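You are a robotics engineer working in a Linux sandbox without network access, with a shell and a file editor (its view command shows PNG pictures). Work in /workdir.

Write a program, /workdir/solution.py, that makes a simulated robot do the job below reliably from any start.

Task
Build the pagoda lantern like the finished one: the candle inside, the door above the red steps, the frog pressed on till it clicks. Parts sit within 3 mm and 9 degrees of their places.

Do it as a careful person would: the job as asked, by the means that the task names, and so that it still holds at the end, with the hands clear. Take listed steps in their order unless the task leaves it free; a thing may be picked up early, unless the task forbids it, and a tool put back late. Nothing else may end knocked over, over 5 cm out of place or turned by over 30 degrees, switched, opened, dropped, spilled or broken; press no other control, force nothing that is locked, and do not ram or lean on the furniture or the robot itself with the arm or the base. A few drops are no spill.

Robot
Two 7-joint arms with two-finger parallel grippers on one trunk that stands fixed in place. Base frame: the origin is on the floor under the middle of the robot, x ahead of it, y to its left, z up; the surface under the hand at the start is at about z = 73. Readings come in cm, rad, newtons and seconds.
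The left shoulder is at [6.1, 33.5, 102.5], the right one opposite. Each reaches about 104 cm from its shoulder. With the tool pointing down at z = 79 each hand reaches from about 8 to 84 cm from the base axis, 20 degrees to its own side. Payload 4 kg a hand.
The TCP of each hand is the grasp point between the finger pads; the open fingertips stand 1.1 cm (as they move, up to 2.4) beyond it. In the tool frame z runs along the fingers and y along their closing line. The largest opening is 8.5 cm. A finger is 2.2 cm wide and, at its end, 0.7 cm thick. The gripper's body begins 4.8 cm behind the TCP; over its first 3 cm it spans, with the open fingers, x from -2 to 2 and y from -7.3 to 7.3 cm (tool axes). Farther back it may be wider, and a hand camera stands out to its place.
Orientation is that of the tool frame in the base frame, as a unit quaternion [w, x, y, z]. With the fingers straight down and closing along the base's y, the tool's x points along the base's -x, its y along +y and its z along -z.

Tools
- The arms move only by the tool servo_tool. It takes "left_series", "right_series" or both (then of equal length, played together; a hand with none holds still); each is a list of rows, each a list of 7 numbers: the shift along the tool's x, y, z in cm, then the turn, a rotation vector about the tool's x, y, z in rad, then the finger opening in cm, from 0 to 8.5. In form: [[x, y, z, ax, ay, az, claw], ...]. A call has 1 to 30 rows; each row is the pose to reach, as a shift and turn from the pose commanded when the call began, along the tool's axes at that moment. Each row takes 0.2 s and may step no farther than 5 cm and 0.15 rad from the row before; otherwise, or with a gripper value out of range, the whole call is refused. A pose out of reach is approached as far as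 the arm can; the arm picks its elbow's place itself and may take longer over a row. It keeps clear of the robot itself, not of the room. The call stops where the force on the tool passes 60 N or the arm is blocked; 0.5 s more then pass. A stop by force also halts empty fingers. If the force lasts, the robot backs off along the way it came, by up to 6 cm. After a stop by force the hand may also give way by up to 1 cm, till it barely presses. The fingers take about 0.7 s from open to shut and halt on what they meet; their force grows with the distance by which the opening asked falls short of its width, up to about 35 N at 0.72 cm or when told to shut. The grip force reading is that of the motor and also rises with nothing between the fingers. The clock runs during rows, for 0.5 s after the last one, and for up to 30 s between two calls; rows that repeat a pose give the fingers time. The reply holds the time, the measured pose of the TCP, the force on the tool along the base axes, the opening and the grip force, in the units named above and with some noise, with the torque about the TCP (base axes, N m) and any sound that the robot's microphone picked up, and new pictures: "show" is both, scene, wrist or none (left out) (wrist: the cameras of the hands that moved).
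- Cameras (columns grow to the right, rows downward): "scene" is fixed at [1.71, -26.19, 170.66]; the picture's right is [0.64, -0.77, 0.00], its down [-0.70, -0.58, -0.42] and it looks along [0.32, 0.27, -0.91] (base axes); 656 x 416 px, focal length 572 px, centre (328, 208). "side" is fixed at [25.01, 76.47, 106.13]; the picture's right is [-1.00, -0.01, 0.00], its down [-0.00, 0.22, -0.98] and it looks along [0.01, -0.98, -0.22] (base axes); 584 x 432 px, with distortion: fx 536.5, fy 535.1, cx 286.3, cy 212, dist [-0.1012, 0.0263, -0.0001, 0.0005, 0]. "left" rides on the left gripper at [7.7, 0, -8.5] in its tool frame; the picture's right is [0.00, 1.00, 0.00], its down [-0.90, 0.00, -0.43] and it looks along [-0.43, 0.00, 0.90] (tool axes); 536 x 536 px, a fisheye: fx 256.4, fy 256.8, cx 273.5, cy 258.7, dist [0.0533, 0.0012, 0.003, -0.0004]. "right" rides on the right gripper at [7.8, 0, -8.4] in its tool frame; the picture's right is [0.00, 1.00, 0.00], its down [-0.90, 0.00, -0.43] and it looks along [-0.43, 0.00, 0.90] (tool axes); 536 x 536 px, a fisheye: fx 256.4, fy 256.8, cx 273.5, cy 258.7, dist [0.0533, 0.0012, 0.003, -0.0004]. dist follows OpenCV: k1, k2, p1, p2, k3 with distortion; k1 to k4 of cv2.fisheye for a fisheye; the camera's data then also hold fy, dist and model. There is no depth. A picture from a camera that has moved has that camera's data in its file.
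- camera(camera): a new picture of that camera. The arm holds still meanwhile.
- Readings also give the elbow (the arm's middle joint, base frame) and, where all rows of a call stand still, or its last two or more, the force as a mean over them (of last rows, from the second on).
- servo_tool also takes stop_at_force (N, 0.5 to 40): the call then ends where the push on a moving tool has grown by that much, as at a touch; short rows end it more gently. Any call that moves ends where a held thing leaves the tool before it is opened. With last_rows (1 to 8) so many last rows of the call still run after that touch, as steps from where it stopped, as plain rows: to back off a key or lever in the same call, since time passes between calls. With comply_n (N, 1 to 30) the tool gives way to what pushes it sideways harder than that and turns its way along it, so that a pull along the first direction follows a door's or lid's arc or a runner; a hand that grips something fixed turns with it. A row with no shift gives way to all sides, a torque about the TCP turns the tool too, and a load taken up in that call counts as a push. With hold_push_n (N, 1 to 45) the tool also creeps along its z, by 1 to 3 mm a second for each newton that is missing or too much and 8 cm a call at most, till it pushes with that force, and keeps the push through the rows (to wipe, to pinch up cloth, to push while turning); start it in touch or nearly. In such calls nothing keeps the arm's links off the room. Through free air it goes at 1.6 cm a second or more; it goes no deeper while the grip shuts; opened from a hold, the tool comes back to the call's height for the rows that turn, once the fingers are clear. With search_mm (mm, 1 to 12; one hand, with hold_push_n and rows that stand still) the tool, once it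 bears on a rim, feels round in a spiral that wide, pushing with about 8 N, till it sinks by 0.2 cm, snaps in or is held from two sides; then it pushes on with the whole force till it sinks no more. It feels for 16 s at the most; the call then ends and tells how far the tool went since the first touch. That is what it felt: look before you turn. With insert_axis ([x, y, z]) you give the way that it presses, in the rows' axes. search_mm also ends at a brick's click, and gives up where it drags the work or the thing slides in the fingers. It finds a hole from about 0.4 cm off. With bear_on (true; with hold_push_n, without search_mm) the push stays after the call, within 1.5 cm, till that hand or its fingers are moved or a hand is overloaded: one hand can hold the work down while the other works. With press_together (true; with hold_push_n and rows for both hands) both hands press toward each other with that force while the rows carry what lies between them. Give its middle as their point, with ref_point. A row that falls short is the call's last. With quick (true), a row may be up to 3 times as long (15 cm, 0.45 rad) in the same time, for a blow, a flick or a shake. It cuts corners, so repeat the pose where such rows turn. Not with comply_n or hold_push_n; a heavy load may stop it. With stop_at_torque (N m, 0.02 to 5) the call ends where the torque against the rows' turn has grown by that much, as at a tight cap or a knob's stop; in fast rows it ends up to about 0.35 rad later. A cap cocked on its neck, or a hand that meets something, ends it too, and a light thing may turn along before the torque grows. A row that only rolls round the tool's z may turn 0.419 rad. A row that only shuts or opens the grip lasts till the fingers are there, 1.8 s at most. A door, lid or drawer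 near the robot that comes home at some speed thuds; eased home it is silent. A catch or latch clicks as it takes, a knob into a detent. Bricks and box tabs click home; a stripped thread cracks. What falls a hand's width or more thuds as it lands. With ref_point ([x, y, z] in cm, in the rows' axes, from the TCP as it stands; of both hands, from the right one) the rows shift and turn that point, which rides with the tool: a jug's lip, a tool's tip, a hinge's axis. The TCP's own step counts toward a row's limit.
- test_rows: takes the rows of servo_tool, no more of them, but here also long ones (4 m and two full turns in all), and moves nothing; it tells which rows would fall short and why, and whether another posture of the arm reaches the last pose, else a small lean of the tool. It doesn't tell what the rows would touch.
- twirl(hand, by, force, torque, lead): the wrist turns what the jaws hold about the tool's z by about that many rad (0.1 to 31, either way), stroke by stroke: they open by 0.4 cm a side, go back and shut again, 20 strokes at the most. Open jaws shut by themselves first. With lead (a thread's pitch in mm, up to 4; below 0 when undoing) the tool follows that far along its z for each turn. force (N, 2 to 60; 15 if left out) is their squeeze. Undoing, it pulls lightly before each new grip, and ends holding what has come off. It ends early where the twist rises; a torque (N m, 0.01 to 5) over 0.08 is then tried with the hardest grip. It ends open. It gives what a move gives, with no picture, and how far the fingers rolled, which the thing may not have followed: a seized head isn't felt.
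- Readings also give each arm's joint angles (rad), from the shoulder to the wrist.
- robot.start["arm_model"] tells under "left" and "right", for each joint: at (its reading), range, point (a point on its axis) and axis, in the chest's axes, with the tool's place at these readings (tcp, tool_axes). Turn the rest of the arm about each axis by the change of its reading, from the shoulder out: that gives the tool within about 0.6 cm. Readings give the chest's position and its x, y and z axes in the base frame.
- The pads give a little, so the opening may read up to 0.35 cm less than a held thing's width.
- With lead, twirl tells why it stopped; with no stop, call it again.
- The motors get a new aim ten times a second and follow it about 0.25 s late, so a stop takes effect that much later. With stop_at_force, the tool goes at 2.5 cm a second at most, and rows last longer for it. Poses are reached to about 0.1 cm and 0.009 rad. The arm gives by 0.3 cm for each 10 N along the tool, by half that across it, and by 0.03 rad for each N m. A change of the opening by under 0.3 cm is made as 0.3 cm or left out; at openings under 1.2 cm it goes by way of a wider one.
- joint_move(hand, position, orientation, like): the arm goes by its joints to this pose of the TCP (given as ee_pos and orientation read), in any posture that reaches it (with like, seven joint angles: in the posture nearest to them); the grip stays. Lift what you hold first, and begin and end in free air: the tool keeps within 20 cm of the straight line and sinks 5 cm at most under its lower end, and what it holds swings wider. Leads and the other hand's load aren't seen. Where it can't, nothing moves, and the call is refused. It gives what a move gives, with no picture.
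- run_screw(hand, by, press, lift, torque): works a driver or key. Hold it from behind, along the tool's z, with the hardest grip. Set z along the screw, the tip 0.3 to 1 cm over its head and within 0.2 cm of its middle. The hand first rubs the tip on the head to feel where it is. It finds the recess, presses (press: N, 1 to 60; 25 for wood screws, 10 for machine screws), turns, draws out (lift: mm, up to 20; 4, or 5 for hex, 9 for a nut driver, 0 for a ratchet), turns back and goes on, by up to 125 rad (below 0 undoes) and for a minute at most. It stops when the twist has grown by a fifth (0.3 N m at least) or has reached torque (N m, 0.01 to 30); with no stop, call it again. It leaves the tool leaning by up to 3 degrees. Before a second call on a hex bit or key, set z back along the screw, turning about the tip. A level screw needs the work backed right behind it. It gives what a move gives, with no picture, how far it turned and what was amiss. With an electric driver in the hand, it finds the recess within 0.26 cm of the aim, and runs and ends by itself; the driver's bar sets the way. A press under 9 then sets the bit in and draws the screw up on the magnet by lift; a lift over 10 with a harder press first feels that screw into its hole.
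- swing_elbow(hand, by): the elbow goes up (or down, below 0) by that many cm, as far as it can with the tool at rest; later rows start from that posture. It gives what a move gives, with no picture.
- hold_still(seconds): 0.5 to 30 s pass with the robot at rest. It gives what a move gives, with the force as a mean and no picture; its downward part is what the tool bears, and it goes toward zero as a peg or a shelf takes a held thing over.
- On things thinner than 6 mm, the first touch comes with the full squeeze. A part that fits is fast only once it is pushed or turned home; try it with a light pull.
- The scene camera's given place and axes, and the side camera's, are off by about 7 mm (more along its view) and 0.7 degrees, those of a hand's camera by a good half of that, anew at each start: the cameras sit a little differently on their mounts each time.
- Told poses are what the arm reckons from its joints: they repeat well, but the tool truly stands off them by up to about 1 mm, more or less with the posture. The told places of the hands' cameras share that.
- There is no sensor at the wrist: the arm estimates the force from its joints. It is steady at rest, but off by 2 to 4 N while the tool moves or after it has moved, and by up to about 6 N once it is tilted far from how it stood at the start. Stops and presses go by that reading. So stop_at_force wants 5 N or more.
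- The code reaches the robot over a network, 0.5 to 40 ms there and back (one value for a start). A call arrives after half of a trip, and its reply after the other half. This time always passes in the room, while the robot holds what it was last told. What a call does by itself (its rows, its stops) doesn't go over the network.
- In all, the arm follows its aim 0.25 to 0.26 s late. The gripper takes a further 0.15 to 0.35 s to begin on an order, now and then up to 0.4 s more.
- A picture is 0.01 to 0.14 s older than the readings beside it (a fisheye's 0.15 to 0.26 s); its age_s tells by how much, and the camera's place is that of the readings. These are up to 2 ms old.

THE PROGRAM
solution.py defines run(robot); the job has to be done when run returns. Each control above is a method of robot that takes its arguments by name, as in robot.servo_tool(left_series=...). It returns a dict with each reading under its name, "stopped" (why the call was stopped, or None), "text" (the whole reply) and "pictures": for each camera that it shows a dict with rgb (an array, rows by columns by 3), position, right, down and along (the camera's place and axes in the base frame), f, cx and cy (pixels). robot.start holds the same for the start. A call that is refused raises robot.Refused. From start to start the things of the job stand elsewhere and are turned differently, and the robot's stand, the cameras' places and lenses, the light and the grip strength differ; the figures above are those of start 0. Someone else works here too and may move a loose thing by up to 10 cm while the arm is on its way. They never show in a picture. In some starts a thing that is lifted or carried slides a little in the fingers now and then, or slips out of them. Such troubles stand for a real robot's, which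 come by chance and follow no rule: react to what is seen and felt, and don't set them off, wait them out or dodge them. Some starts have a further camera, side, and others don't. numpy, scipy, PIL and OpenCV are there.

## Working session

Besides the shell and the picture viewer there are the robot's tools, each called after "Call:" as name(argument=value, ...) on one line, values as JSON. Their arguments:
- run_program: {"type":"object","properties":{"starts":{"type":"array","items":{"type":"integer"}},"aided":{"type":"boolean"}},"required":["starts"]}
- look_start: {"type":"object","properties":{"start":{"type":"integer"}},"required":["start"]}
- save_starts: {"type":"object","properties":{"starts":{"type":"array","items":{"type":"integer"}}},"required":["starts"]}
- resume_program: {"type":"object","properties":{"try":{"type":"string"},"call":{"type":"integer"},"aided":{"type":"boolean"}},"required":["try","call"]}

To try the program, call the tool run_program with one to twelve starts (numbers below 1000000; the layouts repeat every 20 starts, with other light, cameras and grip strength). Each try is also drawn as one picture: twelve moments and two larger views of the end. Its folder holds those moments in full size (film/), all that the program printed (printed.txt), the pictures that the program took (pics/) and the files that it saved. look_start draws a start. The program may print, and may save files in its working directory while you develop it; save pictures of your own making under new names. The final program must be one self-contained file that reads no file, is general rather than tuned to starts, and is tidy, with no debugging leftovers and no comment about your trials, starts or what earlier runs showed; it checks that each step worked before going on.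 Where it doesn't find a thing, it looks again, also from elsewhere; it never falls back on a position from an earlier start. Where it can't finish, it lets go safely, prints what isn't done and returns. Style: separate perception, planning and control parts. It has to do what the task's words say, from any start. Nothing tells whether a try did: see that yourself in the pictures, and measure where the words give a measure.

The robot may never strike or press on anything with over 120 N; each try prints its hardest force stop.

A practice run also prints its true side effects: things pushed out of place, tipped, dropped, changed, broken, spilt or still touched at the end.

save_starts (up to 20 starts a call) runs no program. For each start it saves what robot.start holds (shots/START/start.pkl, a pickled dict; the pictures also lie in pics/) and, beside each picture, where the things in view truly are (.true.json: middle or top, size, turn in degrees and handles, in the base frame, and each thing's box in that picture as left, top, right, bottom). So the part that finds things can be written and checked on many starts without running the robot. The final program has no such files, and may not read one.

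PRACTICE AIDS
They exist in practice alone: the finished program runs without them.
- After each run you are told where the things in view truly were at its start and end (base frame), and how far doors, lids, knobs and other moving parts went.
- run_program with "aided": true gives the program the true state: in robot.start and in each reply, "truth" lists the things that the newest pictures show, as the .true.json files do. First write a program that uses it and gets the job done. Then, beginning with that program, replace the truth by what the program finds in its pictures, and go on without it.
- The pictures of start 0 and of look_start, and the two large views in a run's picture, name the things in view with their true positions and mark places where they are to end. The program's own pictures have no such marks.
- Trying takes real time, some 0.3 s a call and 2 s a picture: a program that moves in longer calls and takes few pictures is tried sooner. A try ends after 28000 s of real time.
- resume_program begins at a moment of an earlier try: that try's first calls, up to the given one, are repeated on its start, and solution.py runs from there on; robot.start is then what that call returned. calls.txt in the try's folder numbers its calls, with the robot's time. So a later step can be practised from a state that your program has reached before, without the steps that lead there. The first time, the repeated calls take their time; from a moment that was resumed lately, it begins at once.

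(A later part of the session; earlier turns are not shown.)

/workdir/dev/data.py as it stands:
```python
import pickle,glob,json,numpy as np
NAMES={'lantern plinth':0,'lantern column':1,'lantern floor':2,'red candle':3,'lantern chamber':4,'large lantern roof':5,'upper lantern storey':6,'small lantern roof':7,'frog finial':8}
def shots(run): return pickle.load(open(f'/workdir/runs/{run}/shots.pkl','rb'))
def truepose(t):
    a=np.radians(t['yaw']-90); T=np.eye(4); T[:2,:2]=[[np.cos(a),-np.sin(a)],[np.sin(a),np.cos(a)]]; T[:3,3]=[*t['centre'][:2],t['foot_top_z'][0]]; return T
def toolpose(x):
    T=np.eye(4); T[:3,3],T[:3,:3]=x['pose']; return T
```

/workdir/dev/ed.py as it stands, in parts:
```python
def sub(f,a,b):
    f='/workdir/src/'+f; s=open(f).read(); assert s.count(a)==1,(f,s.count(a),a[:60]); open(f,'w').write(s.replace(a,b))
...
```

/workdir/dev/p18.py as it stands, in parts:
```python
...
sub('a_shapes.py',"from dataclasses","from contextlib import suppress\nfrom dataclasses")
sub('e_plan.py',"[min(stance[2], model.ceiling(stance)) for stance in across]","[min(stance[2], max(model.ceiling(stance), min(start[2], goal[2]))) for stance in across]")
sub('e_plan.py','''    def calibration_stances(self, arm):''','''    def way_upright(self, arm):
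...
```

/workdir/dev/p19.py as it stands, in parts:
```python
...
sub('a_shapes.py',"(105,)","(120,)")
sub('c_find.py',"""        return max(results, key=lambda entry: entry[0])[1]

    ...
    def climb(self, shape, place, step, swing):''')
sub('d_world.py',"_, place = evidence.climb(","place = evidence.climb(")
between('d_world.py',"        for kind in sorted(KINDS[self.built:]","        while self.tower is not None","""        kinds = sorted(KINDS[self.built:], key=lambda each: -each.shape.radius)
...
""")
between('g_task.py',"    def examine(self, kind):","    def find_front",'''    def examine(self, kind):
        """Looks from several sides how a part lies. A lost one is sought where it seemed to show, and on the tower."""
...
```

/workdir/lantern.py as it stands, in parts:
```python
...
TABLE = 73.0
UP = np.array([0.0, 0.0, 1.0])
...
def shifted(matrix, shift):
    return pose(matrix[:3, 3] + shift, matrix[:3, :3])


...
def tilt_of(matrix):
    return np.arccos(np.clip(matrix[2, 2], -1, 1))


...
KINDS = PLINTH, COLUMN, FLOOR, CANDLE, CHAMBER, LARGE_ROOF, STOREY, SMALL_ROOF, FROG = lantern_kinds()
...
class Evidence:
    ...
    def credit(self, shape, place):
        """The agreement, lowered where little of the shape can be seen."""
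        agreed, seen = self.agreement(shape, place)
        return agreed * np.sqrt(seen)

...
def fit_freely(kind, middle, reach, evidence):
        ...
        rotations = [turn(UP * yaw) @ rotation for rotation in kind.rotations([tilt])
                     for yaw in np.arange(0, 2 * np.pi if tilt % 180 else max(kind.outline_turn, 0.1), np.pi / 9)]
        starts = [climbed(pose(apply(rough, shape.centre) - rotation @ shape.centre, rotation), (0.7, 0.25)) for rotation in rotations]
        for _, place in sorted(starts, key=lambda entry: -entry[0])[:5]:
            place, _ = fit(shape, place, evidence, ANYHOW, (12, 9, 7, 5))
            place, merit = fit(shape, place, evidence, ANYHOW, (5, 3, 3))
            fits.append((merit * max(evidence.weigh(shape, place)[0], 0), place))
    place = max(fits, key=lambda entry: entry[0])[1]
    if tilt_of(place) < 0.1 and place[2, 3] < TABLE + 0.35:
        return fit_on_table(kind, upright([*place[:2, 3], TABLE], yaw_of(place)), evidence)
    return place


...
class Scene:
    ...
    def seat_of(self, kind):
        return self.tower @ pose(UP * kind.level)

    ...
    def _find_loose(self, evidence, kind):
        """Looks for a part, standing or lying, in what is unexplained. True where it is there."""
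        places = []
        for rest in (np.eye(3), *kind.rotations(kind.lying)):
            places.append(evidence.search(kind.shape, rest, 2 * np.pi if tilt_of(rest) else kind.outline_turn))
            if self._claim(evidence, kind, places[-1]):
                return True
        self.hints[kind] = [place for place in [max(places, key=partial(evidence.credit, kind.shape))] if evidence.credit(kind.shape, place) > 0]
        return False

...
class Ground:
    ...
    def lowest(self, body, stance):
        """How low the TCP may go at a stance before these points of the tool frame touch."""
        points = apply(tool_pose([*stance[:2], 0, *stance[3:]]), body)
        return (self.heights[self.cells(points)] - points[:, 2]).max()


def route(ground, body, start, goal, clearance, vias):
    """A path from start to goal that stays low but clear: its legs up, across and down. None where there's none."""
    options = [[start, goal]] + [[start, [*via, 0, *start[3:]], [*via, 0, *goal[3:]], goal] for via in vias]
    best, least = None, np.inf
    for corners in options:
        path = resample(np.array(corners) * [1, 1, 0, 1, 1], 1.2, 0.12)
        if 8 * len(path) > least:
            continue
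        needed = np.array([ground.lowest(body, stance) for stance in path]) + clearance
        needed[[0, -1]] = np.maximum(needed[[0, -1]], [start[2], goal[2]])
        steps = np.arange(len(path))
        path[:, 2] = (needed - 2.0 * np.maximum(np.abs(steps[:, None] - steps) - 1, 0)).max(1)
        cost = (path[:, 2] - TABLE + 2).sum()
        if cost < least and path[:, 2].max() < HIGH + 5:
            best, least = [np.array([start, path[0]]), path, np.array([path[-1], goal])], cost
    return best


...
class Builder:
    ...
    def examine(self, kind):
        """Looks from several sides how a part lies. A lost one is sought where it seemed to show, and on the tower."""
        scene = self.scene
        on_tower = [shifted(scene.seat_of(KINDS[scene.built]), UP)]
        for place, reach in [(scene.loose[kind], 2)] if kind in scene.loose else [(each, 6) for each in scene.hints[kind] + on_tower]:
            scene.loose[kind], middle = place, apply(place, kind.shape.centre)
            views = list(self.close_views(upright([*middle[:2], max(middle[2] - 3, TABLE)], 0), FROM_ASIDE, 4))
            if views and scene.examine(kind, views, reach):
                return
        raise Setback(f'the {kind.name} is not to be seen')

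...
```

```bash
cd /workdir && cat src/b_camera.py; cat dev/rec.py; cat dev/logs.py; cat dev/calls.py; ls runs | tail -20
```

```text
# ---------------------------------------------------------------------------------- perception: cameras

# Each material against the table's wood, in log units: redness, blueness and brightness; their
# spreads; and how redness and blueness follow the brightness.
LOOKS = np.array([
    [0.00, 0.01, -0.02, 0.018, 0.028, 0.15, -0.07, 0.12],     # wood
    [-0.04, -0.07, 0.30, 0.020, 0.032, 0.26, -0.06, 0.08],    # stone
    [-0.19, 0.21, 0.65, 0.025, 0.035, 0.38, -0.05, 0.05],     # white
    [0.86, 0.11, -0.46, 0.200, 0.080, 0.45, -0.27, 0.10],     # red
    [-0.10, -0.17, 0.50, 0.018, 0.055, 0.28, -0.06, 0.10],    # tan
    [-0.36, -0.04, 0.20, 0.030, 0.030, 0.25, 0.04, 0.15],     # sage
    [-0.54, -0.06, 0.05, 0.060, 0.045, 0.25, 0.08, 0.19],     # jade
    [-0.52, -0.42, -0.10, 0.110, 0.140, 0.35, 0.14, 0.30],    # moss
    [-0.41, -0.69, 0.43, 0.045, 0.130, 0.24, -0.02, 0.15],    # lime
    [-0.10, 0.12, -1.10, 0.100, 0.100, 0.40, 0.00, 0.00],     # dark
    [-0.06, -0.22, 0.63, 0.012, 0.025, 0.14, -0.06, 0.13],    # bamboo
    [-0.40, 0.55, 0.00, 0.120, 0.200, 0.45, 0.10, -0.20],     # blue cloth
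], np.float32)


def camera_pose(picture):
    return squared(pose(picture['position'], np.column_stack([picture['right'], picture['down'], picture['along']])))


def speckle(shade):
    """How mottled the picture is round each pixel; single edges and lines don't count."""
    detail = cv2.GaussianBlur(np.abs(shade - cv2.GaussianBlur(shade, (0, 0), 2.5)), (0, 0), 2)
    return cv2.dilate(cv2.erode(detail, np.ones((17, 17))), np.ones((9, 9)))


class View:
    """One picture of a hand camera, with the tool's pose and opening at that moment."""

    def __init__(self, picture, mount_error, tool, opening):
        self.picture, self.rgb, self.tool, self.opening = picture, picture['rgb'], tool, opening
        self.told = camera_pose(picture)
        self.focal = np.array([picture['f'], picture['fy']])
        self.middle = np.array([picture['cx'], picture['cy']])
        self.lens = np.array([*picture['dist'][:4][::-1], 1.0])
        self.mount(mount_error)

    def mount(self, error):
        true = self.told @ pose(error[:3], turn(error[3:]))
        self.eye, self.axes = true[:3, 3], true[:3, :3]

    def remounted(self, error):
        return View(self.picture, error, self.tool, self.opening)

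    def project(self, points):
        local = (points - self.eye) @ self.axes
        aside = np.hypot(local[..., 0], local[..., 1]) + 1e-9
        angle = np.arctan2(aside, local[..., 2])
        radius = angle * np.polyval(self.lens, np.minimum(angle, 1.5) ** 2)
        return local[..., :2] * (radius / aside)[..., None] * self.focal + self.middle

    def local_rays(self, pixels):
        plane = (pixels - self.middle) / self.focal
        radius = angle = np.linalg.norm(plane, axis=-1)
        for _ in range(6):
            angle = radius / np.polyval(self.lens, angle ** 2)
        return np.concatenate([unit(plane) * np.sin(angle)[..., None], np.cos(angle)[..., None]], -1)

    def on_table(self, pixels):
        rays = self.local_rays(pixels) @ self.axes.T
        return self.eye + rays * ((TABLE - self.eye[2]) / np.minimum(rays[..., 2], -0.05))[..., None]

    def pixels(self):
        return np.indices(self.rgb.shape[:2])[::-1].transpose(1, 2, 0).astype(float)

    def cover(self, pieces, margin):
        """Mask of the pixels that these convex pieces (points in the base frame) may hide."""
        mask = np.zeros(self.rgb.shape[:2], np.uint8)
        for points in pieces:
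            points = points[:: 1 + len(points) // 40]
            between = np.concatenate([(share * points[:, None] + (1 - share) * points).reshape(-1, 3) for share in (0.25, 0.5)])
            ahead = between[unit(between - self.eye) @ self.axes[:, 2] > 0.1]
            if len(ahead) > 2:
                outline = cv2.convexHull(self.project(ahead).astype(np.float32))
                cv2.fillConvexPoly(mask, np.round(outline).astype(np.int32), 1)
        return cv2.dilate(mask, cv2.getStructuringElement(cv2.MORPH_ELLIPSE, (2 * margin + 1,) * 2)) > 0

    @cached_property
    def clear(self):
        """Mask of the pixels that show the room: inside the lens's circle and not behind the gripper."""
        inside = np.linalg.norm(self.pixels() - self.middle, axis=-1) < 1.05 * self.focal[0]
        inside[[0, -1]] = inside[:, [0, -1]] = False
        return inside & ~self.cover([apply(self.tool, piece) for piece in hand_pieces(self.opening)], 2)

    @cached_property
    def wood(self):
        """The table's colour in this picture: the middle one of the smooth browns below the camera."""
        smooth = cv2.GaussianBlur(self.rgb.astype(np.float32), (0, 0), 1.5) + 6
        red, green, blue = np.log(smooth).transpose(2, 0, 1)
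        near = np.linalg.norm((self.on_table(self.pixels()) - self.eye)[..., :2], axis=-1) < 45
        brown = (red - green > 0.1) & (red - green < 0.35) & (green - blue > 0.08) & (green - blue < 0.33)
        chosen = self.clear & near & brown & (np.abs(green - cv2.blur(green, (9, 9))) < 0.03)
        return np.median(smooth[chosen if chosen.sum() > 500 else self.clear], axis=0)

    @cached_property
    def tint(self):
        """The picture in units of the wood's colour."""
        return (cv2.GaussianBlur(self.rgb.astype(np.float32), (0, 0), 0.8) + 6) / self.wood

    @cached_property
    def chances(self):
        """For each material, the chance that a pixel shows it."""
        red, green, blue = np.log(self.tint).transpose(2, 0, 1)
        likely = []
        for redness, blueness, brightness, *spreads, red_slope, blue_slope in LOOKS:
            lit = green - brightness
            gaps = red - green - redness - red_slope * lit, blue - green - blueness - blue_slope * lit, lit
            likely.append((1 + sum((gap / spread) ** 2 for gap, spread in zip(gaps, spreads)) / 6) ** -4.5 / np.prod(spreads))
        likely = np.array(likely)
        likely[WOOD] /= 1 + (speckle(green) / 0.02) ** 4
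        return likely / likely.sum(0)

    @cached_property
    def pattern(self):
        """The fine detail of the picture's brightness, redness and blueness, which hardly depends on the light."""
        red, green, blue = np.log(self.tint).transpose(2, 0, 1)
        shades = np.dstack([0.4 * green, red - green, blue - green]).astype(np.float32)
        return np.tanh(10 * (cv2.GaussianBlur(shades, (0, 0), 0.8) - cv2.GaussianBlur(shades, (0, 0), 5)))

    def sample(self, image, pixels):
        """Values of an image of this view at pixels (rows, columns, 2); zero outside the picture."""
        return cv2.remap(image, pixels.astype(np.float32), None, cv2.INTER_LINEAR)


def grid(xs, ys, z):
    x, y = np.meshgrid(xs, ys, indexing='ij')
    return np.dstack([x, y, np.full(x.shape, z)])


def landmarks(view, spot):
    """SIFT features round a spot of the table: their places on it, their rays and their descriptors."""
    span = np.arange(-16, 16, 0.06)
    places = grid(spot[0] + span, spot[1] + span, TABLE + 1)
    pixels = view.project(places).astype(np.float32)
    flat = cv2.remap(cv2.cvtColor(view.rgb, cv2.COLOR_RGB2GRAY), pixels, None, cv2.INTER_CUBIC)
    flat = np.clip(flat * (100 / view.wood[1]), 0, 255).astype(np.uint8)
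    usable = view.sample(cv2.erode(view.clear.astype(np.uint8), np.ones((21, 21))), pixels)
    sift = cv2.SIFT_create(1500, contrastThreshold=0.012, enable_precise_upscale=True)
    points, descriptors = sift.detectAndCompute(flat, usable)
    if len(points) < 2:
        return None
    at = np.float32([point.pt for point in points])[:, None]
    return at[:, 0] * 0.06, view.local_rays(view.sample(pixels, at)[:, 0]), descriptors


def calibrate(views, spot):
    """The mount error that makes the views agree on what they share, and how many matches bear it out."""
    marked = [(view, marks) for view in views if (marks := landmarks(view, spot))]
    pairs = []
    for (first, a), (second, b) in itertools.combinations(marked, 2):
        matches = [(best.queryIdx, best.trainIdx) for best, rival in cv2.BFMatcher().knnMatch(a[2], b[2], k=2)
                   if best.distance < 0.75 * rival.distance]
        if matches and np.linalg.norm(first.eye - second.eye) > 2:
            i, j = np.array(matches).T
            near = np.linalg.norm(a[0][i] - b[0][j], axis=1) < 3.5
            pairs.append((first, second, a[1][i[near]], b[1][j[near]]))

    def misfit(error):
        for view in views:
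            view.mount(error)
        gaps = [0.3 * error / np.repeat([0.4, 0.007], 3)]
        for first, second, a, b in pairs:
            a, b, base = a @ first.axes.T, b @ second.axes.T, second.eye - first.eye
            spread = np.sqrt((np.cross(base, a) ** 2 + np.cross(base, b) ** 2).sum(1) / 2)
            gaps.append(np.cross(a, b) @ base / spread * first.focal[0] * np.sqrt(40 / max(len(a), 40)))
        return np.concatenate(gaps)

    error = np.zeros(6)
    for scale in (3, 0.5):
        error = least_squares(misfit, error, loss='cauchy', f_scale=scale, x_scale=np.repeat([1, 0.02], 3)).x
    return error, int((np.abs(misfit(error)[6:]) < 0.6).sum())
"""Recorder, replay and logging around the real program (development only)."""
import pickle, time, glob, os, traceback, numpy as np, cv2
from data import NAMES, truepose
np.set_printoptions(precision=2,suppress=True,linewidth=220)
def pack(r):
    r=dict(r); r['pictures']={c:{**p,'rgb':cv2.imencode('.png',p['rgb'])[1]} for c,p in (r.get('pictures') or {}).items()}; return r
def unpack(r):
    r=dict(r); r['pictures']={c:{**p,'rgb':cv2.imdecode(p['rgb'],1)} for c,p in r['pictures'].items()}; return r
class Recorder:
    def __init__(s,robot):
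        s.robot=robot; s.start=robot.start; s.Refused=robot.Refused; s.log=[('start',{},pack(robot.start))]; s.truth={}; s.note(robot.start)
    def note(s,r):
        for t in r.get('truth') or []: s.truth[t['name']]=t
        s.last=r
    def __getattr__(s,name):
        def call(**a):
            try: r=getattr(s.robot,name)(**a)
            except s.Refused as e: s.log.append((name,a,str(e))); raise
            s.log.append((name,a,pack(r))); s.note(r); return r
        return call
    def n(s): return len(s.log)-1
class End(BaseException): pass
class Replay:
    class Refused(Exception): pass
    def __init__(s,run,until=1e9):
        s.rec=pickle.load(open(glob.glob(f'/workdir/runs/{run}/log.pkl')[0],'rb')); s.start=unpack(s.rec[0][2]); s.i=0; s.until=until
    def __getattr__(s,name):
        def call(**a):
            s.i+=1
            if s.i>=len(s.rec) or s.i>s.until: raise End()
            while s.rec[s.i][0]!=name:
                if name=='camera' or s.rec[s.i][0]=='joint_move':
                    s.i+=1
                    if s.i>=len(s.rec): raise End()
                else:
                    s.i-=1; j=s.i
                    while j and (s.rec[j][0]=='camera' or isinstance(s.rec[j][2],str)): j-=1
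                    return {**unpack(s.rec[j][2]),'stopped':None}
            r=s.rec[s.i][2]
            if isinstance(r,str): raise s.Refused(r)
            return unpack(r)
        return call
def views(run,L):
    """All views of a run with the final calibration: list of (call, hand, View, truth)."""
    rec=pickle.load(open(glob.glob(f'/workdir/runs/{run}/log.pkl')[0],'rb')); mounts=pickle.load(open(glob.glob(f'/workdir/runs/{run}/mounts.pkl')[0],'rb')); last=rec[0][2]; out={}; M={'left':[],'right':[]}
    for i,(name,a,r) in enumerate(rec):
        if name=='camera':
            h=a['camera']; T=L.pose(last[h+'_ee_pos'],L.Rotation.from_quat(np.roll(last[h+'_orientation'],-1)).as_matrix())
            C=L.camera_pose(r['pictures'][h]); M[h].append(np.linalg.inv(T)@C); T=C@np.linalg.inv(L.squared(np.mean(M[h],0)))
            v=L.View(unpack(r)['pictures'][h],mounts[h],T,min(max(last[h+'_grip_width'],0),8.5)); v.truth={t['name']:t for t in r.get('truth') or []}; v.hand=h; out[i]=v
        elif not isinstance(r,str): last=r
    return out
def run(L,robot,save=True):
    R=Recorder(robot); import logs; B=logs.attach(L,R,save); t=time.time(); import hooks; hooks.attach(L,R)
    try: L.run(R)
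    except Exception: traceback.print_exc(file=__import__('sys').stdout)
    finally:
        print('calls',R.n(),'cpu',round(time.process_time()),'real',round(time.time()-t))
        if save:
            pickle.dump(R.log,open('log.pkl','wb')); pickle.dump({a.name:a.mount_error for a in (B[0].left,B[0].right)},open('mounts.pkl','wb'))
import numpy as np, builtins
from data import NAMES, truepose
TN={i:n for n,i in NAMES.items()}
def attach(L,R,save):
    B=[]
    if not hasattr(L,'_orig'): L._orig={}
    F=open('log.txt','w') if save else None
    def say(*a): builtins.print('%3d'%R.n(),*a,file=F,flush=True)
    def loud(*a):
        say(*a)
        if save and 'is in place' not in a[0] and 'has clicked' not in a[0]: builtins.print(R.n(),a[0].replace('Setback: ','')[:75])
    L.print=loud; L.say=say
    def wrap(cls,name,after):
        if not hasattr(cls,name): return
        f=L._orig.setdefault((cls,name),getattr(cls,name))
        def g(*a,**k):
            r=f(*a,**k); after(r,*a,**k); return r
        setattr(cls,name,g)
    def vs(kind,P):
        t=R.truth.get(TN[L.KINDS.index(kind)])
        if not t: return ''
        if t['tilt']>4 or L.tilt_of(P)>.05: return 'cerr %s tilt %d true %d z %.1f'%(L.apply(P,kind.shape.centre)-t['centre'],np.degrees(L.tilt_of(P)),t['tilt'],t['centre'][2])
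        T=truepose(t); return 'err %s %d tilt %s'%(P[:3,3]-T[:3,3],round(np.degrees(L.wrap(L.yaw_of(P)-L.yaw_of(T),kind.symmetry))) if kind.symmetry else 0,t['tilt'])
    def six(P): return '%s %s'%(P[:3,3],np.degrees(L.turn_vector(P)).round(1))
    wrap(L.Builder,'__init__',lambda r,b,robot:B.append(b))
    wrap(L.Scene,'survey',lambda r,s,v:say('survey',len(v),'built',s.built,'missing',[k.name for k in s.missing()],'tipped',[(k.name,round(np.degrees(L.tilt_of(p)))) for k,p in s.loose.items() if L.tilt_of(p)>.1]))
    wrap(L,'calibrate',lambda r,*a:say('calib',r[0][:3],np.degrees(r[0][3:]),r[1]))
    wrap(L.Scene,'refine',lambda r,s,k,v:say('  refine',k.name,r,vs(k,s.loose[k])))
    f=L._orig.setdefault((L.Scene,'examine'),L.Scene.examine)
    def ex(s,k,v,reach):
        import pickle
        snap=dict(kind=L.KINDS.index(k),n=R.n(),count=len(v),reach=reach,table=(s.table.low,s.table.high),sample=s.sample,tower=s.tower,built=s.built,clutter=s.clutter,loose={L.KINDS.index(a):b for a,b in s.loose.items()},truth=dict(R.truth))
        if save: pickle.dump(snap,open('exam%03d.pkl'%R.n(),'wb'))
        r=f(s,k,v,reach); say('EXAMINE',k.name,len(v),r,vs(k,s.loose[k])); return r
    L.Scene.examine=ex
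    wrap(L.Scene,'face',lambda r,s,k,v:say('  face',k.name,r,vs(k,s.loose[k])))
    wrap(L.Builder,'turn_frog',lambda r,b,arm,grasp,by:say('TURNED',round(np.degrees(by),1)))
    wrap(L.Builder,'reach_frog',lambda r,b:say('  over frog',r[0].name,np.degrees(L.stance_of(r[1])[3:]).round()))
    wrap(L.Builder,'door_faces_steps',lambda r,b:say('  door',r))
    wrap(L.Scene,'refine_tower',lambda r,s,*a:say('  tower',r,s.tower[:2,3],round(np.degrees(L.yaw_of(s.tower)),1),vs(L.PLINTH,s.tower)))
    wrap(L.Planner,'transfer',lambda r,p,*a:say('plan',p.kind.name,r and (r.arm.name,'reform' if r.trip.posture is not None else '',np.degrees(r.trip.legs[-1][-1][3:]).round(),np.degrees(r.way[-1,3:]-r.way[0,3:]).round(),r.grasp.opening,round(np.degrees(L.tilt_of(r.target)))),'' if r else '%d grasps'%len(list(p.grasps()))))
    wrap(L.Hold,'_watch',lambda r,h,place,v:say('  hold moved',six(np.linalg.inv(place)@v.tool@h.pose),'bias',(np.linalg.inv(h.first)@h.first_seen)[:3,3]))
    wrap(L.Hold,'update',lambda r,h,v:say('  slid',r,six(np.linalg.inv(h.first)@h.pose)))
    wrap(L.Scene,'top_sits',lambda r,s,v:say('  top',r,vs(L.KINDS[s.built-1],s.seat_of(L.KINDS[s.built-1]))))
    def moved(r,arm,goal,step=3.5,touch=None):
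        b=B[0]
        if step<.4 or r:
            gap=(arm.tool()@b.hold.pose)[2,3]-b.scene.seat_of(b.hold.kind)[2,3] if b.hold else arm.stance()[2]-goal[2]
            say('  push',touch,r,'gap %.2f'%gap,arm.read('ft_force'),R.last.get('heard',''))
    wrap(L.Arm,'move',moved)
    def called(r,arm,control,aim,**a):
        if R.last.get('heard'): say('  heard',R.last['heard'])
        if 'like' in a: say('  joint_move',np.array(a['like']),arm.joints())
    wrap(L.Arm,'_call',called)
    return B
import sys,pickle,glob,numpy as np
sys.path[:0]=['/workdir/dev','/workdir']
import lantern as L
np.set_printoptions(precision=2,suppress=True,linewidth=250)
log=pickle.load(open(glob.glob(f'/workdir/runs/{sys.argv[1]}/log.pkl')[0],'rb')); a,b=map(int,sys.argv[2:4]); J=len(sys.argv)>4
for i in range(a,min(b+1,len(log))):
    n,k,r=log[i]
    h='left' if 'left_series' in k or 'left' in (k.get('hand'),k.get('camera')) else 'right'
    if isinstance(r,str): print(i,n,h,'REFUSED',r); continue
    if n=='camera': print(i,'camera',h); continue
    T=L.pose(r[h+'_ee_pos'],L.Rotation.from_quat(np.roll(r[h+'_orientation'],-1)).as_matrix()); s=L.stance_of(T); rows=k.get(h+'_series',[])
    print(i,h[0],n[:5],len(rows),'t%.1f'%r['t'],s[:3],np.degrees([*s[3:],np.arcsin(T[2,1])]).round(1),'F',np.array(r[h+'_ft_force']).round(1),'w',r[h+'_grip_width'],rows and round(rows[-1][6],2),r[h+'_grip_force'],k.get('stop_at_force',''),(r['stopped'] or '')[:70],r.get('heard') or '',np.array(r[h+'_joint angles']) if J else '')
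016_start67
016_start68
016_start69
016_start70
017_start69
018_start69
019_start100
019_start101
019_start108
019_start109
019_start113
019_start116
020_start201
020_start202
020_start203
020_start204
020_start205
020_start206
020_start207
020_start216
```

```bash
cd /workdir/dev && cat > p20.py <<'E'
from ed import *
sub('e_plan.py',"""        needed = np.array([ground.lowest(body, stance) for stance in path]) + clearance
""","""        needed = np.array([max(ground.lowest(body, stance) + clearance, min(start[2], goal[2])) for stance in path])
""")
sub('c_find.py',"if tilt_of(place) < 0.1 and place[2, 3] < TABLE + 0.35:","if tilt_of(place) < max(0.1, 0.5 / shape.radius) and place[2, 3] < TABLE + 0.35:")
sub('d_world.py',"""        self.hints[kind] = [place for place in [max(places, key=partial(evidence.credit, kind.shape))] if evidence.credit(kind.shape, place) > 0]
""","""        likeliest = max(places, key=partial(evidence.credit, kind.shape))
        self.hints[kind] = [likeliest] if evidence.credit(kind.shape, likeliest) > 0 else []
""")
sub('g_task.py',"""        on_tower = [shifted(scene.seat_of(KINDS[scene.built]), UP)]
        for place, reach in [(scene.loose[kind], 2)] if kind in scene.loose else [(each, 6) for each in scene.hints[kind] + on_tower]:
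""","""        if kind in scene.loose:
            places, reach = [scene.loose[kind]], 2
        else:
            places, reach = [*scene.hints.get(kind, ()), shifted(scene.seat_of(KINDS[scene.built]), UP)], 6
        for place in places:
""")
E
python p20.py && cd .. && ./build.sh && python -c "
import lantern as L
for k in L.KINDS: print(k.name, round(k.shape.radius,2))" && cat dev/plantest.py
```

```text
plinth 7.54
column 3.85
floor 3.9
candle 1.93
chamber 4.98
large roof 7.05
storey 2.88
small roof 5.06
frog 2.25
import sys; sys.path.insert(0,'/workdir/dev'); sys.path.insert(0,'/workdir')
from lantern import *; from data import *; import time
np.set_printoptions(precision=1,suppress=True,linewidth=200)
class FakeArm:
    def __init__(s,name,st):
        s.name=name; s.side=1 if name=='left' else -1
        s.model=Kinematics(st['arm_model'][name],pose(st['chest position'],np.array(st['chest axes']).T)); s.home=np.array([42,8*s.side,HIGH])
        s.s=np.array([30,50*s.side,HIGH,1.2*s.side,0]); s.q=next(s.model.postures(s.s))
    def stance(s): return s.s
    def joints(s): return s.q
def scene_of(n):
    al={t['name']:t for f in glob.glob(f'/workdir/shots/{n}/pics/*.true.json') for t in json.load(open(f))['things']}; sam=al['finished pagoda lantern']
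    sc=Scene(); c=np.array(sam['centre'][:2]); sc.table=Table(c+[-37.7,-46.5],c+[6.3,55]); sc.sample=truepose(sam); sc.tower=truepose(al['lantern plinth'])
    sc.loose={KINDS[i]:truepose(al[n]) for n,i in NAMES.items() if i}
    sc.clutter=grid(c[0]-17.7+np.arange(-10,10,.5),c[1]+27.5+np.arange(-10,10,.5),TABLE).reshape(-1,3)
    return sc
def tell(T,p,k):
    if T is None: return '  NONE(%d)     '%len(list(p.grasps()))
    g=T.grasp.stance; d=T.way[-1]
    return '%s%s%4d%4d%5d%4d %.1f %d'%(T.arm.name[0],' ' if T.trip.posture is None else '*',np.degrees(wrap(g[3])),np.degrees(g[4]),np.degrees(d[3]-g[3]),np.degrees(d[4]),T.grasp.opening-T.grasp.width,np.degrees(tilt_of(T.target)))
if __name__=='__main__':
  lying=sys.argv[1]=='l'; rng=np.random.default_rng(0)
  for n in map(int,sys.argv[1+lying:]):
    st=pickle.load(open(f'/workdir/shots/{n}/start.pkl','rb')); sc=scene_of(n); arms=[FakeArm(h,st) for h in('right','left')]; out=[]; t=time.time()
    for k in KINDS[1:]:
        if lying: sc.loose[k]=k.shape.resting(turn(UP*rng.uniform(0,7))@k.rotations([rng.choice(k.lying)])[0],sc.loose[k][:3,3]); out.append('%3d'%np.degrees(tilt_of(sc.loose[k])))
        p=Planner(sc,k); T=p.transfer([(0,arms[0]),(5,arms[1])],Planner.free_places if lying else Planner.seats,[])
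        out.append(tell(T,p,k))
        if T is not None and not lying:
            d=stance_of(T.target@T.grasp.pose,T.way[-1,3]); T.arm.q=T.arm.model.trace(T.trip.joints,np.vstack([raised(T.grasp.stance,LOOK),*T.way,raised(d,LOOK)])); T.arm.s=raised(d,LOOK)
        del sc.loose[k]; sc.built+=1
    print('%2d'%n,'|'.join(out),round(time.time()-t),flush=True)
```

Call:
run_program(starts=[201,203,204,207,216,208], aided=true)

```text
start 201: the program ran to its end; ended at 732 s after 467 calls; force stops 0; side effects: none; picture: runs/021_start201/film.png
truly, at the start (base frame, cm): lantern plinth middle [63.7, -3.7, 74.8], turned -18.0 degrees; lantern column middle [42.6, -0.7, 75.7], turned -105.0 degrees; lantern floor middle [36.9, 9.7, 74.5], turned -132.0 degrees; red candle middle [36.0, -29.4, 74.2], turned -27.0 degrees; lantern chamber middle [38.9, -12.7, 76.2], turned 5.0 degrees; large lantern roof middle [51.1, 15.0, 75.3], turned -89.0 degrees; upper lantern storey middle [36.6, 17.6, 75.0], turned -103.0 degrees; small lantern roof middle [48.3, -21.0, 75.1], turned -80.0 degrees; frog finial middle [41.7, 23.1, 74.6], turned -95.0 degrees; finished pagoda lantern middle [67.7, 12.0, 86.9], turned -90.0 degrees; bamboo tray middle [50.0, 39.5, 73.9], turned -90.0 degrees
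truly, at the end (base frame, cm): lantern plinth middle [63.7, -3.7, 74.9], turned -18.0 degrees; lantern column middle [63.6, -3.7, 78.3], turned -108.0 degrees; lantern floor middle [63.6, -3.7, 81.5], turned -108.0 degrees; red candle middle [63.6, -3.7, 83.5], turned -11.0 degrees; lantern chamber middle [63.7, -3.7, 85.5], turned -17.0 degrees; large lantern roof middle [63.7, -3.7, 90.0], turned -108.0 degrees; upper lantern storey middle [63.7, -3.7, 93.3], turned -107.0 degrees; small lantern roof middle [63.8, -3.8, 96.3], turned -107.0 degrees; frog finial middle [63.8, -3.8, 99.1], turned -22.0 degrees; bamboo tray middle [50.0, 39.5, 73.9], turned -90.0 degrees
36 HOOK drop column [46.1 -1.3 78.5 -0.3 -0. ]
38 dropped
117 HOOK drop candle [ 50.2 -15.   83.4  -0.4   0.8]
119 dropped
122 the right arm falls short of its aim
125 the right arm falls short of its aim
128 the right arm falls short of its aim
131 the right arm falls short of its aim
134 the right arm falls short of its aim
137 the right arm falls short of its aim
140 the right arm falls short of its aim
143 the right arm falls short of its aim
146 the right arm falls short of its aim
149 the right arm falls short of its aim
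152 the right arm falls short of its aim
206 HOOK drop chamber [52.3 -7.8 85.5 -0.1 -0.6]
208 dropped
234 Standing the chamber on an open spot.
467 The lantern is finished.
calls 467 cpu 63 real 748

start 203: the program ran to its end; ended at 767 s after 479 calls; force stops 0; side effects: none; picture: runs/021_start203/film.png
truly, at the start (base frame, cm): lantern plinth middle [42.3, -8.9, 74.8], turned -55.0 degrees; lantern column middle [61.1, -3.1, 75.7], turned 124.0 degrees; lantern floor middle [47.0, 6.3, 74.5], turned -126.0 degrees; red candle middle [65.6, -27.9, 74.2], turned 115.0 degrees; lantern chamber middle [30.6, -26.1, 76.2], turned 85.0 degrees; large lantern roof middle [48.1, 19.7, 75.3], turned -68.0 degrees; upper lantern storey middle [30.4, -1.3, 75.0], turned 49.0 degrees; small lantern roof middle [44.2, -23.0, 75.1], turned -82.0 degrees; frog finial middle [35.5, 24.7, 74.6], turned -177.0 degrees; finished pagoda lantern middle [62.7, 12.0, 86.9], turned -90.0 degrees; bamboo tray middle [45.0, 39.5, 73.9], turned -90.0 degrees
truly, at the end (base frame, cm): lantern plinth middle [42.4, -8.9, 74.9], turned -55.0 degrees; lantern column middle [42.4, -8.9, 78.3], turned 125.0 degrees; lantern floor middle [42.4, -9.0, 81.5], turned -145.0 degrees; red candle middle [42.4, -9.0, 83.5], turned 120.0 degrees; lantern chamber middle [42.5, -9.0, 85.5], turned -55.0 degrees; large lantern roof middle [42.5, -9.0, 90.0], turned -55.0 degrees; upper lantern storey middle [42.5, -9.0, 93.3], turned 35.0 degrees; small lantern roof middle [42.5, -9.0, 96.3], turned -55.0 degrees; frog finial middle [42.5, -9.0, 99.1], turned -58.0 degrees; bamboo tray middle [45.0, 39.5, 73.9], turned -90.0 degrees
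57 HOOK drop floor [46.7  5.2 77.2  0.9 -0. ]
59 dropped
139 HOOK drop chamber [ 31.4 -24.9  81.9  -1.8   0.8]
141 dropped
172 Standing the chamber on an open spot.
321 HOOK drop frog [36.  22.4 77.5  1.8 -0. ]
323 dropped
479 The lantern is finished.
calls 479 cpu 67 real 795

start 204: the program ran to its end; ended at 802 s after 511 calls; force stops 0; side effects: none; picture: runs/021_start204/film.png
truly, at the start (base frame, cm): lantern plinth middle [56.4, -3.1, 74.8], turned 2.0 degrees; lantern column middle [49.3, -18.9, 75.7], turned 118.0 degrees; lantern floor middle [34.9, -0.9, 74.5], turned 21.0 degrees; red candle middle [38.4, -28.1, 74.2], turned 96.0 degrees; lantern chamber middle [62.2, -18.8, 76.2], turned -132.0 degrees; large lantern roof middle [49.0, 15.6, 75.3], turned -79.0 degrees; upper lantern storey middle [35.9, 9.0, 75.0], turned -9.0 degrees; small lantern roof middle [52.4, -28.7, 75.1], turned -84.0 degrees; frog finial middle [39.3, -20.8, 74.6], turned 136.0 degrees; finished pagoda lantern middle [62.7, 12.0, 86.9], turned -90.0 degrees; bamboo tray middle [45.0, 39.5, 73.9], turned -90.0 degrees
truly, at the end (base frame, cm): lantern plinth middle [62.9, -8.0, 74.9], turned 1.0 degrees; lantern column middle [62.9, -7.9, 78.3], turned 91.0 degrees; lantern floor middle [62.9, -7.9, 81.5], turned 1.0 degrees; red candle middle [62.9, -7.8, 83.5], turned 97.0 degrees; lantern chamber middle [62.9, -7.8, 85.5], turned 1.0 degrees; large lantern roof middle [62.9, -7.9, 90.0], turned -89.0 degrees; upper lantern storey middle [62.9, -7.9, 93.3], turned 1.0 degrees; small lantern roof middle [63.0, -7.9, 96.3], turned -88.0 degrees; frog finial middle [63.0, -7.9, 99.1], turned 1.0 degrees; bamboo tray middle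 [45.0, 39.5, 73.9], turned -90.0 degrees
43 the tower is no longer in its place
83 the column has shifted too much in the fingers
145 HOOK drop floor [47.  -4.3 80.5  0.2  0.6]
147 dropped
150 the right arm falls short of its aim
153 the right arm falls short of its aim
156 the right arm falls short of its aim
159 the right arm falls short of its aim
230 Standing the chamber on an open spot.
301 HOOK drop large roof [48.7  3.8 82.7  0.2  0.5]
303 dropped
305 the right arm falls short of its aim
409 HOOK drop frog [ 42.8 -19.2  80.6   2.1   0.6]
411 dropped
511 The lantern is finished.
calls 511 cpu 81 real 800

start 207: the program ran to its end; ended at 597 s after 381 calls; force stops 0; side effects: none; picture: runs/021_start207/film.png
truly, at the start (base frame, cm): lantern plinth middle [56.1, -4.2, 74.8], turned -41.0 degrees; lantern column middle [67.9, -11.6, 75.7], turned 78.0 degrees; lantern floor middle [41.4, 11.8, 74.5], turned 117.0 degrees; red candle middle [39.7, -12.3, 74.2], turned -51.0 degrees; lantern chamber middle [37.6, -4.2, 76.2], turned -35.0 degrees; large lantern roof middle [53.8, 13.9, 75.3], turned -96.0 degrees; upper lantern storey middle [63.3, 22.6, 75.0], turned 30.0 degrees; small lantern roof middle [48.1, -28.0, 75.1], turned -93.0 degrees; frog finial middle [36.6, -21.9, 74.6], turned 61.0 degrees; finished pagoda lantern middle [67.7, 12.0, 86.9], turned -90.0 degrees; bamboo tray middle [50.0, 39.5, 73.9], turned -90.0 degrees
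truly, at the end (base frame, cm): lantern plinth middle [56.1, -4.3, 74.9], turned -42.0 degrees; lantern column middle [56.2, -4.2, 78.3], turned 48.0 degrees; lantern floor middle [56.2, -4.2, 81.5], turned 138.0 degrees; red candle middle [56.1, -4.1, 83.5], turned -62.0 degrees; lantern chamber middle [56.2, -4.1, 85.5], turned -42.0 degrees; large lantern roof middle [56.2, -4.1, 90.0], turned 48.0 degrees; upper lantern storey middle [56.2, -4.1, 93.3], turned 48.0 degrees; small lantern roof middle [56.2, -4.1, 96.3], turned -132.0 degrees; frog finial middle [56.2, -4.1, 99.1], turned -42.0 degrees; bamboo tray middle [50.0, 39.5, 73.9], turned -90.0 degrees
61 HOOK drop floor [46.8  6.  82.2 -1.   0.8]
63 dropped
165 HOOK drop large roof [54.2  7.4 98.6 -0.3  0.4]
167 dropped
263 HOOK drop small roof [ 52.4 -15.4  99.   -0.4  -0.6]
265 dropped
381 The lantern is finished.
calls 381 cpu 61 real 600

start 216: the program ran to its end; ended at 1506 s after 850 calls; force stops 0; side effects: none; picture: runs/021_start216/film.png
truly, at the start (base frame, cm): lantern plinth middle [69.7, -9.0, 74.8], turned 5.0 degrees; lantern column middle [67.6, -23.1, 75.7], turned 25.0 degrees; lantern floor middle [39.1, 14.1, 74.5], turned -116.0 degrees; red candle middle [54.7, -7.4, 74.2], turned 147.0 degrees; lantern chamber middle [53.1, -15.9, 76.2], turned -137.0 degrees; large lantern roof middle [58.1, 5.9, 75.3], turned -62.0 degrees; upper lantern storey middle [43.9, 3.4, 75.0], turned -94.0 degrees; small lantern roof middle [55.5, -29.5, 75.1], turned -76.0 degrees; frog finial middle [38.3, -10.2, 74.6], turned -144.0 degrees; finished pagoda lantern middle [72.7, 7.0, 86.9], turned -90.0 degrees; bamboo tray middle [55.0, 34.5, 73.9], turned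 -90.0 degrees
truly, at the end (base frame, cm): lantern plinth middle [69.7, -9.0, 74.8], turned 5.0 degrees; lantern column middle [42.2, -21.0, 75.7], turned 33.0 degrees; lantern floor middle [39.1, 14.1, 74.5], turned -116.0 degrees; red candle middle [54.7, -7.4, 74.2], turned 147.0 degrees; lantern chamber middle [53.1, -15.9, 76.2], turned -137.0 degrees; large lantern roof middle [58.1, 5.9, 75.3], turned -62.0 degrees; upper lantern storey middle [43.9, 3.4, 75.0], turned -94.0 degrees; small lantern roof middle [55.5, -29.5, 75.1], turned -76.0 degrees; frog finial middle [38.3, -10.2, 74.6], turned -144.0 degrees
32 things round the column are no longer in their places
66 Standing the column on an open spot.
109 Standing the column on an open spot.
151 Standing the column on an open spot.
194 Standing the column on an open spot.
237 Standing the column on an open spot.
280 Standing the column on an open spot.
323 Standing the column on an open spot.
365 Standing the column on an open spot.
408 Standing the column on an open spot.
451 Standing the column on an open spot.
495 Standing the column on an open spot.
538 Standing the column on an open spot.
581 Standing the column on an open spot.
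623 Standing the column on an open spot.
667 Standing the column on an open spot.
709 Standing the column on an open spot.
752 Standing the column on an open spot.
794 Standing the column on an open spot.
837 Standing the column on an open spot.
850 Not done: the column is not in place; the floor is not in place; the candle
calls 850 cpu 140 real 1241

start 208: the program ran to its end; ended at 1107 s after 603 calls; force stops 0; side effects: none; picture: runs/021_start208/film.png
truly, at the start (base frame, cm): lantern plinth middle [64.5, 3.0, 74.8], turned -14.0 degrees; lantern column middle [44.0, 1.1, 75.7], turned 177.0 degrees; lantern floor middle [50.5, 9.3, 74.5], turned -78.0 degrees; red candle middle [55.2, -9.6, 74.2], turned 74.0 degrees; lantern chamber middle [48.3, -10.5, 76.2], turned 69.0 degrees; large lantern roof middle [59.3, 25.0, 75.3], turned -99.0 degrees; upper lantern storey middle [39.5, 25.6, 75.0], turned 32.0 degrees; small lantern roof middle [54.3, -21.8, 75.1], turned -73.0 degrees; frog finial middle [44.2, 16.6, 74.6], turned -105.0 degrees; bamboo tray middle [55.0, 44.5, 73.9], turned -90.0 degrees; finished pagoda lantern middle [72.7, 17.0, 86.9], turned -90.0 degrees
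truly, at the end (base frame, cm): lantern plinth middle [64.5, 3.0, 74.9], turned -14.0 degrees; lantern column middle [64.6, 3.0, 78.3], turned 166.0 degrees; lantern floor middle [64.5, 3.0, 81.5], turned -104.0 degrees; red candle middle [64.4, 3.0, 83.5], turned 69.0 degrees; lantern chamber middle [64.5, 3.0, 85.5], turned -14.0 degrees; large lantern roof middle [64.5, 3.0, 90.0], turned -103.0 degrees; upper lantern storey middle [64.5, 3.0, 93.3], turned 166.0 degrees; small lantern roof middle [64.6, 3.0, 96.3], turned -103.0 degrees; frog finial middle [64.6, 3.0, 99.1], turned -16.0 degrees; bamboo tray middle [55.0, 44.5, 73.9], turned -90.0 degrees
76 HOOK drop candle [57.  -6.9 81.3 -0.1  0.6]
78 dropped
79 the right arm falls short of its aim
113 the fingers did not close on the candle as they should
214 HOOK drop large roof [57.6 21.9 79.5 -0.2 -0. ]
216 dropped
280 stopped in row 10 (right hand): the held thing left the tool; the commanded
309 the fingers did not close on the storey as they should
336 Standing the storey on an open spot.
429 HOOK drop frog [45.1 16.1 80.7  1.4  0.6]
431 dropped
457 Standing the frog on an open spot.
603 The lantern is finished.
calls 603 cpu 95 real 1005
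```

```bash
cd /workdir && head -60 runs/021_start216/log.txt
```

```text
  0 HOOK frog off 12.000000000000002
 10 survey 3 built 1 missing [] tipped []
 25 calib [ 0.18  0.44 -0.9 ] [-0.01 -0.05 -0.07] 418
 25 survey 3 built 1 missing [] tipped []
 29   tower True [69.88 -8.73] -85.7 err [0.18 0.27 0.  ] -1 tilt 0
 29 plan column ('right', '', array([202.,   8.]), array([-18.,  -0.]), 6.0, 0) 
 32   refine column False err [4.26 3.33 0.  ] 0 tilt 0
 32 Setback: things round the column are no longer in their places
 41 survey 3 built 1 missing [] tipped []
 46   tower True [69.84 -8.76] -85.8 err [0.14 0.24 0.  ] -1 tilt 0
 63 EXAMINE column 4 True err [ 0.01 -0.16  0.5 ] 0 tilt 0
 63 plan column ('right', '', array([292.,  -1.]), array([0., 1.]), 6.0, 0) 
 66   refine column True err [ 0.02 -0.12  0.5 ] 0 tilt 0
 66 Standing the column on an open spot.
 74   push 5 True gap -2.08 [-0.3  2.2 -0.4] 
 75   push 6 True gap -2.12 [0.  1.4 0.6] 
 85 survey 3 built 1 missing [] tipped []
 90   tower True [69.91 -8.82] -85.6 err [0.21 0.18 0.  ] -1 tilt 0
105 EXAMINE column 4 True err [ 0.16 -0.13  0.43] 1 tilt 0
105 plan column ('right', '', array([383.,  -0.]), array([0., 0.]), 6.0, 0) 
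109   refine column True err [ 0.14 -0.07  0.43] 1 tilt 0
109 Standing the column on an open spot.
116   push 5 True gap -2.15 [-0.3 -0.5  1.1] 
117   push 6 True gap -2.16 [-1.  -1.   1.2] 
127 survey 3 built 1 missing [] tipped []
132   tower True [69.87 -8.78] -85.8 err [0.17 0.22 0.  ] -1 tilt 0
148 EXAMINE column 4 True err [ 0.16 -0.18  0.47] 1 tilt 0
148 plan column ('right', '', array([24., -0.]), array([0., 0.]), 6.0, 0) 
151   refine column True err [ 0.12 -0.12  0.48] 0 tilt 0
151 Standing the column on an open spot.
159   push 5 True gap -2.13 [ 0.7 -0.5  1.3] 
160   push 6 True gap -2.13 [ 0.  -0.4  1.5] 
170 survey 3 built 1 missing [] tipped []
175   tower True [69.78 -8.81] -85.9 err [0.08 0.19 0.  ] -1 tilt 0
190 EXAMINE column 4 True err [ 0.08 -0.12  0.43] 1 tilt 0
190 plan column ('right', '', array([384.,   0.]), array([ 0., -0.]), 6.0, 0) 
194   refine column True err [ 0.15 -0.12  0.43] 1 tilt 0
194 Standing the column on an open spot.
202   push 5 True gap -2.14 [0.3 0.  2. ] 
203   push 6 True gap -2.15 [-1.1  0.4  2.3] 
213 survey 3 built 1 missing [] tipped []
218   tower True [69.83 -8.84] -85.6 err [0.13 0.16 0.  ] -1 tilt 0
234 EXAMINE column 4 True err [ 0.13 -0.14  0.45] 0 tilt 0
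234 plan column ('right', '', array([24., -0.]), array([0., 0.]), 6.0, 0) 
237   refine column True err [ 0.12 -0.11  0.45] 0 tilt 0
237 Standing the column on an open spot.
245   push 5 True gap -2.18 [ 0.2 -0.2  1.5] 
246   push 6 True gap -2.18 [-0.7  0.3  1.3] 
256 survey 3 built 1 missing [] tipped []
261   tower True [69.78 -8.78] -85.6 err [0.08 0.22 0.  ] -1 tilt 0
276 EXAMINE column 4 True err [ 0.1  -0.11  0.47] 1 tilt 0
276 plan column ('right', '', array([385.,  -0.]), array([0., 0.]), 6.0, 0) 
280   refine column True err [ 0.06 -0.07  0.47] 1 tilt 0
280 Standing the column on an open spot.
288   push 5 True gap -2.13 [0.1 0.6 0.8] 
289   push 6 True gap -2.13 [-0.8  0.4  0.7] 
299 survey 3 built 1 missing [] tipped []
304   tower True [69.8  -8.84] -85.6 err [0.1  0.16 0.  ] -1 tilt 0
320 EXAMINE column 4 True err [ 0.14 -0.17  0.45] 0 tilt 0
320 plan column ('right', '', array([25., -0.]), array([0., 0.]), 6.0, 0) 
```

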